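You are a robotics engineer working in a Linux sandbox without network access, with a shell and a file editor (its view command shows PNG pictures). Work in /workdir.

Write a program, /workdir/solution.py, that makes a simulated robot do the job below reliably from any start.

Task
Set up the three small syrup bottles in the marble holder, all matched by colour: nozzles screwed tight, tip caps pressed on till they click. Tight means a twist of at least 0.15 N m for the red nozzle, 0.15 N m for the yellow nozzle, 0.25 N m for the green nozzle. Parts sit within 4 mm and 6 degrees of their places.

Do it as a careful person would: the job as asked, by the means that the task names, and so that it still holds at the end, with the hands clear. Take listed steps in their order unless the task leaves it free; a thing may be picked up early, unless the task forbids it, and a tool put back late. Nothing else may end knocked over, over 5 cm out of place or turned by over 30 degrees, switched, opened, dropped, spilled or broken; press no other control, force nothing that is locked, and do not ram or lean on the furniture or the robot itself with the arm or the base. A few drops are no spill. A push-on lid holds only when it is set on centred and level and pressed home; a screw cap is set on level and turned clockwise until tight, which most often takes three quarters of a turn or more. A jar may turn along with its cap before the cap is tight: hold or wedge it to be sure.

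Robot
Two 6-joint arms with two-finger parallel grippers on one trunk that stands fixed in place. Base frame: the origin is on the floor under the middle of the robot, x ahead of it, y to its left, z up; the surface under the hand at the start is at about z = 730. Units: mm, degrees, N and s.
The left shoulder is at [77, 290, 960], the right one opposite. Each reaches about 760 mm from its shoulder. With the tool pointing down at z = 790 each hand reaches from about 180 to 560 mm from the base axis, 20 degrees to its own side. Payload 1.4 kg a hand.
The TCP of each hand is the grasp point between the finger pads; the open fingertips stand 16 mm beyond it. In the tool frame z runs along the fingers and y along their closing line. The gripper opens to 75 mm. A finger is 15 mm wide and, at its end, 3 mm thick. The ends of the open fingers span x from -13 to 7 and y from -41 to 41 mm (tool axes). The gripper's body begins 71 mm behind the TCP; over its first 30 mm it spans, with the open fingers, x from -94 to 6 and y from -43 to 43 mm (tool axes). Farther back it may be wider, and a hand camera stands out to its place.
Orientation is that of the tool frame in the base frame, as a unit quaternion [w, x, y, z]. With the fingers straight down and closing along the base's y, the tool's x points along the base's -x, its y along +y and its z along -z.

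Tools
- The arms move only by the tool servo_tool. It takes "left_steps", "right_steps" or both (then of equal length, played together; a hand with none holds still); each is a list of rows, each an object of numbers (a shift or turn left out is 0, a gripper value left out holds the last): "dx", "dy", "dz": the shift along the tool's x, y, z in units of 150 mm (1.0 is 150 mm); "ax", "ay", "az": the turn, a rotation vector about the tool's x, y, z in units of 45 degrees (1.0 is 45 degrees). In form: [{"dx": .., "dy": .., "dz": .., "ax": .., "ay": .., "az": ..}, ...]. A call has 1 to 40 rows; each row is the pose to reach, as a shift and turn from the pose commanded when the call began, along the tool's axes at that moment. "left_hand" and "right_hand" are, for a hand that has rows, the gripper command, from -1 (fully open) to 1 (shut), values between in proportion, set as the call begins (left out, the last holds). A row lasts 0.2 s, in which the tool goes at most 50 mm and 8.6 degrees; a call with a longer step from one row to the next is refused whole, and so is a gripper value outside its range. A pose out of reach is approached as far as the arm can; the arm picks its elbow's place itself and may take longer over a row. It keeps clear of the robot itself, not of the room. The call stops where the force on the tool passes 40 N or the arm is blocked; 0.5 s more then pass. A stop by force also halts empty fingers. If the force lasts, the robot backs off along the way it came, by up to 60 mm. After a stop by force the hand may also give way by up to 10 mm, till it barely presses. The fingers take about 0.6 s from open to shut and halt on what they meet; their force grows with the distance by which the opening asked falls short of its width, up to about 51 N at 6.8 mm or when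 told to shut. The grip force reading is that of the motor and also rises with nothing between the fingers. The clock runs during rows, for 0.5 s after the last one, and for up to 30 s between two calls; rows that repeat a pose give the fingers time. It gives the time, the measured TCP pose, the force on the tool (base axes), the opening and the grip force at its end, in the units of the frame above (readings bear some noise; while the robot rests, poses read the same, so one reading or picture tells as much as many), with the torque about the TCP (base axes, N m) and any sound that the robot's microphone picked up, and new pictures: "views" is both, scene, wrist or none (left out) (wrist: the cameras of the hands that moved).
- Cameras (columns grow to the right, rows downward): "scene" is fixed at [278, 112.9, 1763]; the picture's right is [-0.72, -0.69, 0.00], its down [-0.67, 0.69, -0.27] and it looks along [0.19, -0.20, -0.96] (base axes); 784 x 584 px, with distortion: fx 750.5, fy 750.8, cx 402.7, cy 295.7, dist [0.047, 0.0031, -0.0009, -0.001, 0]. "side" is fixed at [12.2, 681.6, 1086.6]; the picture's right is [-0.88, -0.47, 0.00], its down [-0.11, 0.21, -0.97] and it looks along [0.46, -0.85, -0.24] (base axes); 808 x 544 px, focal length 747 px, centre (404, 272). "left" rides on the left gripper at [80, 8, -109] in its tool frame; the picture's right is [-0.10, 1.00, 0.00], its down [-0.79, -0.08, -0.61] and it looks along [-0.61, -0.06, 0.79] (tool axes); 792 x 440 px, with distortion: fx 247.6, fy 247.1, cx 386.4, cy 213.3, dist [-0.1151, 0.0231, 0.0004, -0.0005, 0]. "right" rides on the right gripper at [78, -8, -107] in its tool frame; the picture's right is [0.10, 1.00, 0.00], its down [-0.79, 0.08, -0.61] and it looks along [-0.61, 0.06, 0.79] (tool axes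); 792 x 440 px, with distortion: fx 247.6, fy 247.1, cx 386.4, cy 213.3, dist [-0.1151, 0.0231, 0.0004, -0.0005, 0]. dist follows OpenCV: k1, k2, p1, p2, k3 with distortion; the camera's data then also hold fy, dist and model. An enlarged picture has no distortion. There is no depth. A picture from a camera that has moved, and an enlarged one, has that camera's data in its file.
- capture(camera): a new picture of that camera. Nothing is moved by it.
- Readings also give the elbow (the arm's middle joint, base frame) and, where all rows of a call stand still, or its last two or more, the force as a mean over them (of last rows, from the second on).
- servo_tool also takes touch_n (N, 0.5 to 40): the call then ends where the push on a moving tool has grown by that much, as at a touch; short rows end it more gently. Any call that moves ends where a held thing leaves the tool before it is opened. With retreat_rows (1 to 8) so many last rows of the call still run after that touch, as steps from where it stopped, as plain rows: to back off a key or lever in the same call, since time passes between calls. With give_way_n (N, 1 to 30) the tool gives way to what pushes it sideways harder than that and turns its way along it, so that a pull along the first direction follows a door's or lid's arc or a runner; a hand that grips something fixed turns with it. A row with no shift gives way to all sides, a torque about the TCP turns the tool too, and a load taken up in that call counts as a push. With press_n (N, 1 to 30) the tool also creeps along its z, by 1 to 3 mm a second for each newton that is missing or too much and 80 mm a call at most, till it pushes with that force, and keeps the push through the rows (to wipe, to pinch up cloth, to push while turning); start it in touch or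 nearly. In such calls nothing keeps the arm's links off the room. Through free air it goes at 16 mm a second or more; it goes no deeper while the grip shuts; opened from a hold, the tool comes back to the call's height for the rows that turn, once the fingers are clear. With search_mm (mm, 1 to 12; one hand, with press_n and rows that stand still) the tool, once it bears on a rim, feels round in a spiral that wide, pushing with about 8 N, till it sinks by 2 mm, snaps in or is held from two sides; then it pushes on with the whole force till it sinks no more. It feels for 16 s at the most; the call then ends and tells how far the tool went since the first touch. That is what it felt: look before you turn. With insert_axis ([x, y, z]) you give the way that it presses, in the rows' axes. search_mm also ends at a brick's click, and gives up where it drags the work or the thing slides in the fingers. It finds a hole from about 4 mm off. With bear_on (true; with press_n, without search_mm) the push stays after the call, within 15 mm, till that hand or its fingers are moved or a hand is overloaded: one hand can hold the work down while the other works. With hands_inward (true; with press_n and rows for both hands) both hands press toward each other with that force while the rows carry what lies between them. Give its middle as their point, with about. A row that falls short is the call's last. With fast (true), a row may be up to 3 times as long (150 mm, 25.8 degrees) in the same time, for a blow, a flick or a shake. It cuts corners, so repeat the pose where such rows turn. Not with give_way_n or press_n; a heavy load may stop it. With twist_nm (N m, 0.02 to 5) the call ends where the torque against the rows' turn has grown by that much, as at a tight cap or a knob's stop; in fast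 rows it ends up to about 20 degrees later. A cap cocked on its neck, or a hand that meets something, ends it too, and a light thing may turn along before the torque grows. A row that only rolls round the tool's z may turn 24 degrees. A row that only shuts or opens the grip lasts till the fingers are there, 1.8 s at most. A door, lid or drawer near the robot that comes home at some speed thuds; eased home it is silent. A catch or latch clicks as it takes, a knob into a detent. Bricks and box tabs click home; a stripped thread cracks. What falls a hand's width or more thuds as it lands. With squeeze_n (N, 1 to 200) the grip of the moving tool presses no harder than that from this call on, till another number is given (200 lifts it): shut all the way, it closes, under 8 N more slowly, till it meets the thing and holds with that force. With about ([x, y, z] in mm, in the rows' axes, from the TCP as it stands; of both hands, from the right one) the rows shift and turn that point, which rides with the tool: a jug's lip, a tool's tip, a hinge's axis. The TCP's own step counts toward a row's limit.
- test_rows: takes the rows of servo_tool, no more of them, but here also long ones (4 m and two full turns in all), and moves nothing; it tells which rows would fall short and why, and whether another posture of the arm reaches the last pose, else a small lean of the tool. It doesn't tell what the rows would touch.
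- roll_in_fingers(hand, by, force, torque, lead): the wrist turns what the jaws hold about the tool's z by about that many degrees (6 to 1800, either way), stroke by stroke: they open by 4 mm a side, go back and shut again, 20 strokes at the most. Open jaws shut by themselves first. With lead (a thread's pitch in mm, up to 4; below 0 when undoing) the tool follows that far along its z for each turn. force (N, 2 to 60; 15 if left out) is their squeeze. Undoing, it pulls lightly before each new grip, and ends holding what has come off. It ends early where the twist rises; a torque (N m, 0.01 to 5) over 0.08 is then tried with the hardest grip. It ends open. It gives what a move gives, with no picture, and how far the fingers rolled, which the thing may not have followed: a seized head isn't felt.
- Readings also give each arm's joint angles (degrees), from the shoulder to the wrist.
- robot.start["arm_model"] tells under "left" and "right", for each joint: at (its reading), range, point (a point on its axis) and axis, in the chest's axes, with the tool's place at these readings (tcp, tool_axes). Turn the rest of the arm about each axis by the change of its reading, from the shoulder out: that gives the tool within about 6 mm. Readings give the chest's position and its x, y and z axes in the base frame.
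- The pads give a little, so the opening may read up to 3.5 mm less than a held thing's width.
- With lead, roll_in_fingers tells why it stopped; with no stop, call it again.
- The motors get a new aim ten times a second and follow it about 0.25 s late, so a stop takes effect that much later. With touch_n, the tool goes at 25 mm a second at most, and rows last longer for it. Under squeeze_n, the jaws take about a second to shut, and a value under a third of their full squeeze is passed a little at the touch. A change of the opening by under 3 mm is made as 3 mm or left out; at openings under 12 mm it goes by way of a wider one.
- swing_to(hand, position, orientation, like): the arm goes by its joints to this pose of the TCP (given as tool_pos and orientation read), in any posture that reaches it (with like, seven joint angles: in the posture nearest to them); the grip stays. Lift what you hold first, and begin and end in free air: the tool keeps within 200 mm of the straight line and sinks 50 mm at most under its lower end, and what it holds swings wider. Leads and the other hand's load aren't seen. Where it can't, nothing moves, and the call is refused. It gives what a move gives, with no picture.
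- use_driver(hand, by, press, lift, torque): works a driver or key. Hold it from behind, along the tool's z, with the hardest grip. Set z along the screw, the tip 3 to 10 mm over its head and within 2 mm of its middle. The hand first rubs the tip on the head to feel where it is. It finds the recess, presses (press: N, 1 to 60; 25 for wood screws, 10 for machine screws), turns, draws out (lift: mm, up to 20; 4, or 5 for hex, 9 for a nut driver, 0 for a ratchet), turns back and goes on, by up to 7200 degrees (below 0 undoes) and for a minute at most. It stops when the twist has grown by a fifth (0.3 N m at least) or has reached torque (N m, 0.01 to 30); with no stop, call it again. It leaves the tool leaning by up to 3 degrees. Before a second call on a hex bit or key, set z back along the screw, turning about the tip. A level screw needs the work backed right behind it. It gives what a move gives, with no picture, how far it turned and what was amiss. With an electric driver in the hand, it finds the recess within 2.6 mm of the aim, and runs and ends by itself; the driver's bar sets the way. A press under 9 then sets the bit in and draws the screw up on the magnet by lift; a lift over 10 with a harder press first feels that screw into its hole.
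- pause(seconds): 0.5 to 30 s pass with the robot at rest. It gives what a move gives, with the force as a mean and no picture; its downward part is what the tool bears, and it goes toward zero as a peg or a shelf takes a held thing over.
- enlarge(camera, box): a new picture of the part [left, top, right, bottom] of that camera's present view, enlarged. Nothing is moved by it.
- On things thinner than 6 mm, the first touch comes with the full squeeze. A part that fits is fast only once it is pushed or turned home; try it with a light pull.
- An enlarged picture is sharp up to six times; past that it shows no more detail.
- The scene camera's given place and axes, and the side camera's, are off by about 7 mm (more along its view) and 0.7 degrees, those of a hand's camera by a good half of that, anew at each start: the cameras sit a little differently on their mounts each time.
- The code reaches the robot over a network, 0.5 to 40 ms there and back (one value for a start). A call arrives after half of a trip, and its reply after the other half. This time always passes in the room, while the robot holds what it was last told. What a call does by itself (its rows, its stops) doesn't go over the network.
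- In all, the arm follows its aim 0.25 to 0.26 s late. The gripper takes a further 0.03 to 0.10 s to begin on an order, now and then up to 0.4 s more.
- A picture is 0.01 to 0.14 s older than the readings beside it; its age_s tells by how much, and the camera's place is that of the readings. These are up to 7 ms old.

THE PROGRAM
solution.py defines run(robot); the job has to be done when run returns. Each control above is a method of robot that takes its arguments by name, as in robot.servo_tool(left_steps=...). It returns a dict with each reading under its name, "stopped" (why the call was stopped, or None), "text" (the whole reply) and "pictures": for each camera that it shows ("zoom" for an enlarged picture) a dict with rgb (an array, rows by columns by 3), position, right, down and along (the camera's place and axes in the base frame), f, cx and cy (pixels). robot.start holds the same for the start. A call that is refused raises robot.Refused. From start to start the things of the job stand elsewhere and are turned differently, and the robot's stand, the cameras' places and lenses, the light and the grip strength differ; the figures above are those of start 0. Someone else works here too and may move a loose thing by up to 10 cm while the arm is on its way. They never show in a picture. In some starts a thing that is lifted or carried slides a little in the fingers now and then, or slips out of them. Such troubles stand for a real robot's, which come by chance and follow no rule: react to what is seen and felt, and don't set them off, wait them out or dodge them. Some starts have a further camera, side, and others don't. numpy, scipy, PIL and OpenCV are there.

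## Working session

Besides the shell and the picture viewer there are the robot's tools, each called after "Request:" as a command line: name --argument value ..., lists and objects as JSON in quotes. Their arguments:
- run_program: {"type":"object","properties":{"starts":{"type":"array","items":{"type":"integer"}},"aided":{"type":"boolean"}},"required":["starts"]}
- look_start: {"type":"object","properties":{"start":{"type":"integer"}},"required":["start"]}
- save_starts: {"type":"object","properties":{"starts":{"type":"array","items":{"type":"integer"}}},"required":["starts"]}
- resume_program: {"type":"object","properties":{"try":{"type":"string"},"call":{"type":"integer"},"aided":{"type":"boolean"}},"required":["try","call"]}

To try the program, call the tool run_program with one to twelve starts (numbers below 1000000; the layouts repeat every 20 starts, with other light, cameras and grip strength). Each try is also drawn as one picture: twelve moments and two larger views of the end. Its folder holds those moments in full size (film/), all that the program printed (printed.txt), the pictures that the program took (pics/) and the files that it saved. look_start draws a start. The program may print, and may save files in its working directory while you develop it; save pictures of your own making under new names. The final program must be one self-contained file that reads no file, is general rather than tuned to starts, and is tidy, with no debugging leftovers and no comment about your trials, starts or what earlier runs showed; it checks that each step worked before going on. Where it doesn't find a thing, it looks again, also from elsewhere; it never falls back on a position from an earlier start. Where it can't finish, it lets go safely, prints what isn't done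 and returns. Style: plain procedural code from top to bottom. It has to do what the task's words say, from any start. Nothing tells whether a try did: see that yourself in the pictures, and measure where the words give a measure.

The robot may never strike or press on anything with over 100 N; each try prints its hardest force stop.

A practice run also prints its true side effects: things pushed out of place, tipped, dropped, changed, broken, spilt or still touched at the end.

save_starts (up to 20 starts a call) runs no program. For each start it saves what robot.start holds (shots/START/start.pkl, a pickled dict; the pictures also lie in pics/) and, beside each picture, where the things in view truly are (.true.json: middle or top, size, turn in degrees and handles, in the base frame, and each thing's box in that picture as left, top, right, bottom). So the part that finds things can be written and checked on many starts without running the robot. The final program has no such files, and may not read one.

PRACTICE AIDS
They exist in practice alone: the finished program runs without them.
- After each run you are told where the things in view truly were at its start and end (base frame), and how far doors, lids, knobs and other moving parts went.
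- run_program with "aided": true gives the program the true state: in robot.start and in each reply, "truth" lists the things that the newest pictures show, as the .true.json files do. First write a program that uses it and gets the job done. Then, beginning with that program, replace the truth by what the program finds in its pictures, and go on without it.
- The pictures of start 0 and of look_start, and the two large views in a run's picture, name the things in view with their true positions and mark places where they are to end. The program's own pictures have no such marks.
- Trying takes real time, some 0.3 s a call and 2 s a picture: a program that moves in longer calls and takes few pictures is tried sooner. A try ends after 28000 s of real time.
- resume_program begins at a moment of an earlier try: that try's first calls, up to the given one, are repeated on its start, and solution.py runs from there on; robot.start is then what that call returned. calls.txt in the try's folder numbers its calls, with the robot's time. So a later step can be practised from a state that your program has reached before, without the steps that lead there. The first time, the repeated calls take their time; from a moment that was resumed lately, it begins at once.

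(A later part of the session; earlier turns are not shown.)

```bash
cd /workdir; ls; wc -l src/*.py; for k in 3 23 43; do echo "=== $k"; cat runs/032_start$k/log.txt | cut -c1-260 | head -80; done
```

```text
dev
pics
runs
shots
solution.py
src
src_029
src_old1
start0
  177 src/a_kin.py
  632 src/b_vis.py
  165 src/c_move.py
  216 src/d_plan.py
  178 src/e_grip.py
  268 src/f_act.py
  292 src/g_job.py
  152 src/h_run.py
    4 src/z_dev.py
 2084 total
=== 3
[32-32 t69 cpu0.0] hole_evidence [10] red cap -> 0.0 
[32-32 t69 cpu0.0] hole_evidence [10] yellow cap -> 0.44 
[32-32 t69 cpu0.0] hole_evidence [10] green cap -> 0.62 
checkpoint c1 call 32
[32-32 t69 cpu0.0] best_grip green cap [380.   0. 873.] True -> None 
 [32-32 t69 cpu0.3] best_grip green cap [340.  -60.  735.6] -> None 
 [32-32 t69 cpu0.3] best_grip green cap [340.   60.  735.6] -> None 
 [32-32 t69 cpu0.3] best_grip green cap [340.    0.  735.6] -> None 
 [32-32 t69 cpu0.3] best_grip green cap [ 380.  -100.   735.6] -> None 
 [32-32 t69 cpu0.3] best_grip green cap [ 440.  -220.   735.6] -> None 
 [32-32 t69 cpu0.3] best_grip green cap [400.   60.  735.6] -> None 
 [32-32 t69 cpu0.3] best_grip green cap [ 440.  -120.   735.6] -> None 
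 [32-32 t69 cpu0.3] best_grip green cap [400.    0.  735.6] -> None 
[32-32 t69 cpu2.1] handier_spot green cap [380.   0. 873.] ('left', 'right') -> None 
 [33-36 t99 cpu0.2] travel right [ 730.6 -110.4  783.1] -> None 
 [38-39 t100 cpu0.0] look_closely right ['green cap'] -> ok green cap fit 0.92/66 [ 739.5 -108.7  735.4] | gC [732, -109, 737] y-2 t90
  *[42] above q7 94 green cap [ 739.5 -108.7  735.4] tilt 90.1 F [ 0.1 -0.4  0.8] Mz 0.02 gap 0.0 gN [474, -60, 749] y-15 t0 gC [732, -109, 737] y-2 t90
  *[43] laid on q7 94 green cap [ 739.5 -108.7  735.4] tilt 90.1 F [-0.9 -0.7  1. ] Mz 0.01 gap 0.0 gN [474, -60, 749] y-15 t0 gC [732, -108, 737] y89 t90
  *[44] drawn q7 94 green cap [ 739.5 -108.7  735.4] tilt 90.1 F [ 2.4  0.5 -1.4] Mz -0.01 gap 0.0 gN [474, -60, 749] y-15 t0 gC [728, -107, 737] y93 t89
 [48-48 t114 cpu0.0] seek [1] green cap -> True 
[32-48 t114 cpu0.6] draw_nearer green cap -> None 
[48-48 t114 cpu0.0] best_grip green cap [380.   0. 873.] True -> None 
 [48-48 t114 cpu0.1] best_grip green cap [340.  -60.  736.8] -> None 
 [48-48 t114 cpu0.2] best_grip green cap [340.   60.  736.8] -> None 
 [48-48 t114 cpu0.2] best_grip green cap [340.    0.  736.8] -> None 
 [48-48 t114 cpu0.2] best_grip green cap [ 380.  -100.   736.8] -> None 
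 [48-48 t114 cpu0.2] best_grip green cap [ 440.  -220.   736.8] -> None 
 [48-48 t114 cpu0.2] best_grip green cap [400.   60.  736.8] -> None 
 [48-48 t114 cpu0.2] best_grip green cap [ 440.  -120.   736.8] -> None 
 [48-48 t114 cpu0.2] best_grip green cap [400.    0.  736.8] -> None 
[48-48 t114 cpu1.6] handier_spot green cap [380.   0. 873.] ('left', 'right') -> None 
 [49-51 t124 cpu0.1] travel right [ 725.7 -109.7  785.1] -> None 
 [53-54 t124 cpu0.0] look_closely right ['green cap'] -> ok green cap fit 0.91/66 [ 736.  -106.2  736.4] | gC [728, -107, 737] y93 t89
  *[57] above q7 93 green cap [ 736.  -106.2  736.4] tilt 90.0 F [ 2.3  0.5 -0.3] Mz 0.02 gap 0.0 gN [474, -60, 749] y-15 t0 gC [728, -107, 737] y93 t89
  *[58] laid on q7 93 green cap [ 736.  -106.2  736.4] tilt 90.0 F [-6.  -1.   1.9] Mz -0.04 gap 0.0 gN [474, -60, 749] y-15 t0 gC [728, -108, 737] y93 t89
  *[59] drawn q7 93 green cap [ 736.  -106.2  736.4] tilt 90.0 F [0.7 0.3 3.6] Mz -0.01 gap 0.0 gN [474, -60, 749] y-15 t0 gC [728, -108, 737] y93 t89
 [63-63 t138 cpu0.1] seek [1] green cap -> True 
[48-63 t138 cpu0.6] draw_nearer green cap -> None 
[63-63 t138 cpu0.1] best_grip green cap [380.   0. 873.] True -> None 
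 [63-63 t138 cpu0.2] best_grip green cap [340.  -60.  736.7] -> right cost 21 head -4 tilt 40 
 [63-63 t138 cpu0.7] best_grip green cap [380.   0. 873.] True -> right cost 13 head -26 tilt -5 
[63-63 t138 cpu0.9] handier_spot green cap [380.   0. 873.] ('left', 'right') -> [340. -60. 730.] 
  [63-63 t138 cpu0.1] best_grip green cap [340.  -60.  736.7] False -> right cost 21 head -4 tilt 40 
  [64-66 t149 cpu0.1] travel right [ 642.7 -152.9  785.3] -> None 
  [68-69 t150 cpu0.0] look_closely right ['green cap'] -> ok green cap fit 0.88/66 [ 680.4 -154.1  736.3] | gC [676, -154, 737] y87 t90
  [69-69 t150 cpu0.0] hole_evidence [1] green cap -> 4.0 
 [63-75 t160 cpu0.5] take green cap [340.  -60.  736.7] -> True 
 [75-77 t168 cpu0.7] travel right [336.2 -58.2 756.4] -> None 
[63-83 t173 cpu1.4] move_over green cap [340. -60. 730.] -> None 
[83-83 t173 cpu0.6] best_grip green cap [380.   0. 873.] True -> right cost 13 head -25 tilt -5 
 [83-83 t173 cpu0.6] best_grip green cap [380.   0. 873.] True -> right cost 13 head -25 tilt -5 
 [84-86 t183 cpu0.1] travel right [347.8 -64.9 795.2] -> None 
 [87-87 t183 cpu0.1] seek [1] green cap -> True 
 [87-87 t183 cpu0.0] best_grip green cap [380.   0. 873.] True -> right cost 6 head -25 tilt 35 
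 [88-90 t190 cpu0.1] travel right [314.9 -50.1 788.2] -> None 
 [91-92 t190 cpu0.1] look_closely right ['green cap'] -> ok green cap fit 0.80/66 [346.6 -64.1 736.5] | gC [345, -63, 737] y64 t89
 [92-92 t190 cpu0.0] hole_evidence [1] green cap -> -4.0 
 [92-92 t190 cpu0.9] best_grip green cap [380.   0. 873.] True -> right cost 13 head -25 tilt -5 
 [93-95 t199 cpu0.1] travel right [355.3 -68.1 795.3] -> None 
 [96-97 t199 cpu0.1] look_closely right ['green cap'] -> ok green cap fit 0.79/66 [348.5 -65.2 736.3] | gC [345, -63, 737] y64 t89
 [97-97 t199 cpu0.0] hole_evidence [1] green cap -> 4.0 
[83-101 t203 cpu2.5] take green cap [380.   0. 873.] True -> True 
END gC [344, -63, 739] y63 t89
=== 23
[32-32 t71 cpu0.0] hole_evidence [10] red cap -> 0.0 
[32-32 t71 cpu0.0] hole_evidence [10] yellow cap -> 0.31 
[32-32 t71 cpu0.0] hole_evidence [10] green cap -> 0.62 
checkpoint c1 call 32
[32-32 t71 cpu0.0] best_grip green cap [380.   0. 873.] True -> None 
 [32-32 t71 cpu0.3] best_grip green cap [340.  -60.  735.6] -> None 
 [32-32 t71 cpu0.3] best_grip green cap [340.   60.  735.6] -> None 
 [32-32 t71 cpu0.3] best_grip green cap [340.    0.  735.6] -> None 
 [32-32 t71 cpu0.3] best_grip green cap [ 380.  -100.   735.6] -> None 
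 [32-32 t71 cpu0.3] best_grip green cap [ 440.  -220.   735.6] -> None 
 [32-32 t71 cpu0.3] best_grip green cap [400.   60.  735.6] -> None 
 [32-32 t71 cpu0.3] best_grip green cap [ 440.  -140.   735.6] -> None 
 [32-32 t71 cpu0.3] best_grip green cap [400.    0.  735.6] -> None 
[32-32 t71 cpu2.1] handier_spot green cap [380.   0. 873.] ('left', 'right') -> None 
 [33-36 t102 cpu0.2] travel right [ 729.8 -110.6  783.1] -> None 
 [38-39 t102 cpu0.0] look_closely right ['green cap'] -> ok green cap fit 0.76/66 [ 736.2 -107.4  735.3] | gC [732, -109, 737] y-2 t90
  *[40] above q7 93 green cap [ 736.2 -107.4  735.3] tilt 90.1 F [-5.6 -0.8  1.4] Mz 0.00 gap 0.0 gN [474, -60, 749] y-15 t0 gC [732, -109, 737] y-2 t90
  *[41] laid on q7 94 green cap [ 736.2 -107.4  735.3] tilt 90.1 F [-0.7  0.6  1.4] Mz 0.00 gap 0.0 gN [474, -60, 749] y-15 t0 gC [732, -108, 737] y89 t90
  *[42] drawn q7 94 green cap [ 736.2 -107.4  735.3] tilt 90.1 F [-2.9  0.3  1.1] Mz -0.07 gap 0.0 gN [474, -60, 749] y-15 t0 gC [728, -107, 737] y93 t89
 [47-47 t114 cpu0.1] seek [1] green cap -> True 
[32-47 t114 cpu0.6] draw_nearer green cap -> None 
[47-47 t114 cpu0.0] best_grip green cap [380.   0. 873.] True -> None 
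 [47-47 t114 cpu0.2] best_grip green cap [340.  -60.  736.8] -> None 
 [47-47 t114 cpu0.2] best_grip green cap [340.   60.  736.8] -> None 
 [47-47 t114 cpu0.2] best_grip green cap [340.    0.  736.8] -> None 
 [47-47 t114 cpu0.2] best_grip green cap [ 380.  -100.   736.8] -> None 
 [47-47 t114 cpu0.2] best_grip green cap [400.   60.  736.8] -> None 
 [47-47 t114 cpu0.2] best_grip green cap [ 440.  -220.   736.8] -> None 
 [47-47 t114 cpu0.2] best_grip green cap [ 440.  -120.   736.8] -> None 
 [47-47 t114 cpu0.2] best_grip green cap [400.    0.  736.8] -> None 
[47-47 t114 cpu1.8] handier_spot green cap [380.   0. 873.] ('left', 'right') -> None 
[47-47 t114 cpu0.1] draw_nearer green cap -> RAISED 
Setback the green cap is out of reach
END gC [764, -64, 737] y-69 t89
=== 43
[32-32 t69 cpu0.0] hole_evidence [10] red cap -> 0.02 
[32-32 t69 cpu0.0] hole_evidence [10] yellow cap -> 0.37 
[32-32 t69 cpu0.0] hole_evidence [10] green cap -> 0.63 
checkpoint c1 call 32
[32-32 t69 cpu0.0] best_grip green cap [380.   0. 873.] True -> None 
 [32-32 t69 cpu0.3] best_grip green cap [340.  -60.  735.6] -> None 
 [32-32 t69 cpu0.3] best_grip green cap [340.   60.  735.6] -> None 
 [32-32 t69 cpu0.3] best_grip green cap [340.    0.  735.6] -> None 
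 [32-32 t69 cpu0.3] best_grip green cap [ 380.  -100.   735.6] -> None 
 [32-32 t69 cpu0.3] best_grip green cap [ 440.  -220.   735.6] -> None 
 [32-32 t69 cpu0.3] best_grip green cap [400.   60.  735.6] -> None 
 [32-32 t69 cpu0.3] best_grip green cap [ 440.  -120.   735.6] -> None 
 [32-32 t69 cpu0.3] best_grip green cap [400.    0.  735.6] -> None 
[32-32 t69 cpu2.3] handier_spot green cap [380.   0. 873.] ('left', 'right') -> None 
 [33-36 t100 cpu0.2] travel right [ 727.7 -109.2  783.1] -> None 
 [38-39 t101 cpu0.0] look_closely right ['green cap'] -> ok green cap fit 0.92/66 [ 738.1 -106.8  735.4] | gC [732, -108, 737] y-2 t90
  *[41] above q7 93 green cap [ 738.1 -106.8  735.4] tilt 90.1 F [ 7.1  1.1 -2.6] Mz 0.05 gap 0.0 gN [475, -60, 749] y-15 t0 gC [732, -108, 737] y-2 t90
  *[42] laid on q7 93 green cap [ 738.1 -106.8  735.4] tilt 90.1 F [-1.4 -0.5  2.1] Mz 0.04 gap 0.0 gN [475, -60, 749] y-15 t0 gC [732, -105, 737] y89 t90
  *[43] drawn q7 93 green cap [ 738.1 -106.8  735.4] tilt 90.1 F [ 1.4  0.7 -1.1] Mz 0.01 gap 0.0 gN [475, -60, 749] y-15 t0 gC [728, -106, 737] y92 t89
 [47-47 t113 cpu0.1] seek [1] green cap -> True 
[32-47 t113 cpu0.6] draw_nearer green cap -> None 
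[47-47 t113 cpu0.0] best_grip green cap [380.   0. 873.] True -> None 
 [47-47 t113 cpu0.2] best_grip green cap [340.  -60.  736.8] -> None 
 [47-47 t113 cpu0.2] best_grip green cap [340.   60.  736.8] -> None 
 [47-47 t113 cpu0.3] best_grip green cap [340.    0.  736.8] -> None 
 [47-47 t113 cpu0.3] best_grip green cap [ 380.  -100.   736.8] -> None 
 [47-47 t113 cpu0.2] best_grip green cap [ 440.  -220.   736.8] -> None 
 [47-47 t113 cpu0.3] best_grip green cap [400.   60.  736.8] -> None 
 [47-47 t113 cpu0.2] best_grip green cap [ 440.  -120.   736.8] -> None 
 [47-47 t113 cpu0.2] best_grip green cap [400.    0.  736.8] -> None 
[47-47 t113 cpu1.9] handier_spot green cap [380.   0. 873.] ('left', 'right') -> None 
 [48-50 t123 cpu0.1] travel right [ 724.2 -105.9  785.1] -> None 
 [52-53 t124 cpu0.0] look_closely right ['green cap'] -> ok green cap fit 0.92/66 [ 735.9 -103.4  736.4] | gC [728, -106, 737] y92 t89
  *[56] above q7 93 green cap [ 735.9 -103.4  736.4] tilt 90.0 F [ 2.1  1.1 -1. ] Mz 0.02 gap 0.0 gN [475, -60, 749] y-15 t0 gC [728, -106, 737] y92 t89
  *[57] laid on q7 93 green cap [ 735.9 -103.4  736.4] tilt 90.0 F [ 3.1  0.9 -0.1] Mz 0.02 gap 0.0 gN [475, -60, 749] y-15 t0 gC [728, -106, 737] y92 t89
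  *[58] drawn q7 93 green cap [ 735.9 -103.4  736.4] tilt 90.0 F [2.  0.8 1.3] Mz 0.01 gap 0.0 gN [475, -60, 749] y-15 t0 gC [728, -106, 737] y92 t89
 [62-62 t138 cpu0.1] seek [1] green cap -> True 
[47-62 t138 cpu0.6] draw_nearer green cap -> None 
[62-62 t138 cpu0.0] best_grip green cap [380.   0. 873.] True -> None 
 [62-62 t138 cpu0.3] best_grip green cap [340.  -60.  736.8] -> None 
 [62-62 t138 cpu0.3] best_grip green cap [340.   60.  736.8] -> None 
 [62-62 t138 cpu0.3] best_grip green cap [340.    0.  736.8] -> None 
 [62-62 t138 cpu0.2] best_grip green cap [ 380.  -100.   736.8] -> None 
 [62-62 t138 cpu0.2] best_grip green cap [ 440.  -220.   736.8] -> None 
 [62-62 t138 cpu0.2] best_grip green cap [400.   60.  736.8] -> None 
 [62-62 t138 cpu0.2] best_grip green cap [ 440.  -120.   736.8] -> None 
 [62-62 t138 cpu0.2] best_grip green cap [400.    0.  736.8] -> None 
[62-62 t138 cpu1.8] handier_spot green cap [380.   0. 873.] ('left', 'right') -> None 
 [63-65 t146 cpu0.1] travel right [ 724.7 -106.1  785.1] -> None 
 [67-68 t148 cpu0.0] look_closely right ['green cap'] -> ok green cap fit 0.89/66 [ 734.9 -104.2  736.4] | gC [728, -106, 737] y92 t89
  *[71] above q7 93 green cap [ 734.9 -104.2  736.4] tilt 90.0 F [3.1 0.4 0. ] Mz -0.02 gap 0.0 gN [475, -60, 749] y-15 t0 gC [728, -106, 737] y92 t89
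  *[72] laid on q7 93 green cap [ 734.9 -104.2  736.4] tilt 90.0 F [2.1 0.  0.2] Mz -0.06 gap 0.0 gN [475, -60, 749] y-15 t0 gC [728, -106, 737] y92 t89
  *[73] drawn q7 93 green cap [ 734.9 -104.2  736.4] tilt 90.0 F [0.8 1.1 2.4] Mz -0.01 gap 0.0 gN [475, -60, 749] y-15 t0 gC [728, -106, 737] y92 t89
 [77-77 t161 cpu0.0] seek [1] green cap -> True 
[62-77 t161 cpu0.5] draw_nearer green cap -> None 
[77-77 t161 cpu0.0] best_grip green cap [380.   0. 873.] True -> None 
 [77-77 t161 cpu0.2] best_grip green cap [340.  -60.  736.8] -> None 
 [77-77 t161 cpu0.2] best_grip green cap [340.   60.  736.8] -> None 
 [77-77 t161 cpu0.2] best_grip green cap [340.    0.  736.8] -> None 
 [77-77 t161 cpu0.2] best_grip green cap [ 380.  -100.   736.8] -> None 
 [77-77 t161 cpu0.2] best_grip green cap [ 440.  -220.   736.8] -> None 
 [77-77 t161 cpu0.2] best_grip green cap [400.   60.  736.8] -> None 
 [77-77 t161 cpu0.2] best_grip green cap [ 440.  -120.   736.8] -> None 
 [77-77 t161 cpu0.2] best_grip green cap [400.    0.  736.8] -> None 
[77-77 t161 cpu1.6] handier_spot green cap [380.   0. 873.] ('left', 'right') -> None 
 [78-80 t170 cpu0.1] travel right [ 725.  -108.4  785.1] -> None 
 [82-83 t171 cpu0.0] look_closely right ['green cap'] -> ok green cap fit 0.88/66 [ 735.  -104.7  736.4] | gC [728, -106, 737] y92 t89
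  *[86] above q7 93 green cap [ 735.  -104.7  736.4] tilt 90.0 F [-4.6 -1.6  1.1] Mz 0.01 gap 0.0 gN [475, -60, 749] y-15 t0 gC [728, -106, 737] y92 t89
  *[87] laid on q7 93 green cap [ 735.  -104.7  736.4] tilt 90.0 F [-5.5 -1.1  2. ] Mz -0.01 gap 0.0 gN [475, -60, 749] y-15 t0 gC [728, -106, 737] y92 t89
  *[88] drawn q7 93 green cap [ 735.  -104.7  736.4] tilt 90.0 F [ 4.   1.2 -0.6] Mz -0.05 gap 0.0 gN [475, -60, 749] y-15 t0 gC [728, -106, 737] y92 t89
 [92-92 t185 cpu0.1] seek [1] green cap -> True 
[77-92 t185 cpu0.6] draw_nearer green cap -> None 
[92-92 t185 cpu0.0] best_grip green cap [380.   0. 873.] True -> None 
 [92-92 t185 cpu0.3] best_grip green cap [340.  -60.  736.9] -> None 
 [92-92 t185 cpu0.3] best_grip green cap [340.   60.  736.9] -> None 
 [92-92 t185 cpu0.3] best_grip green cap [340.    0.  736.9] -> None 
 [92-92 t185 cpu0.3] best_grip green cap [ 380.  -100.   736.9] -> None 
 [92-92 t185 cpu0.3] best_grip green cap [ 440.  -220.   736.9] -> None 
 [92-92 t185 cpu0.3] best_grip green cap [400.   60.  736.9] -> None 
 [92-92 t185 cpu0.3] best_grip green cap [ 440.  -120.   736.9] -> None 
```

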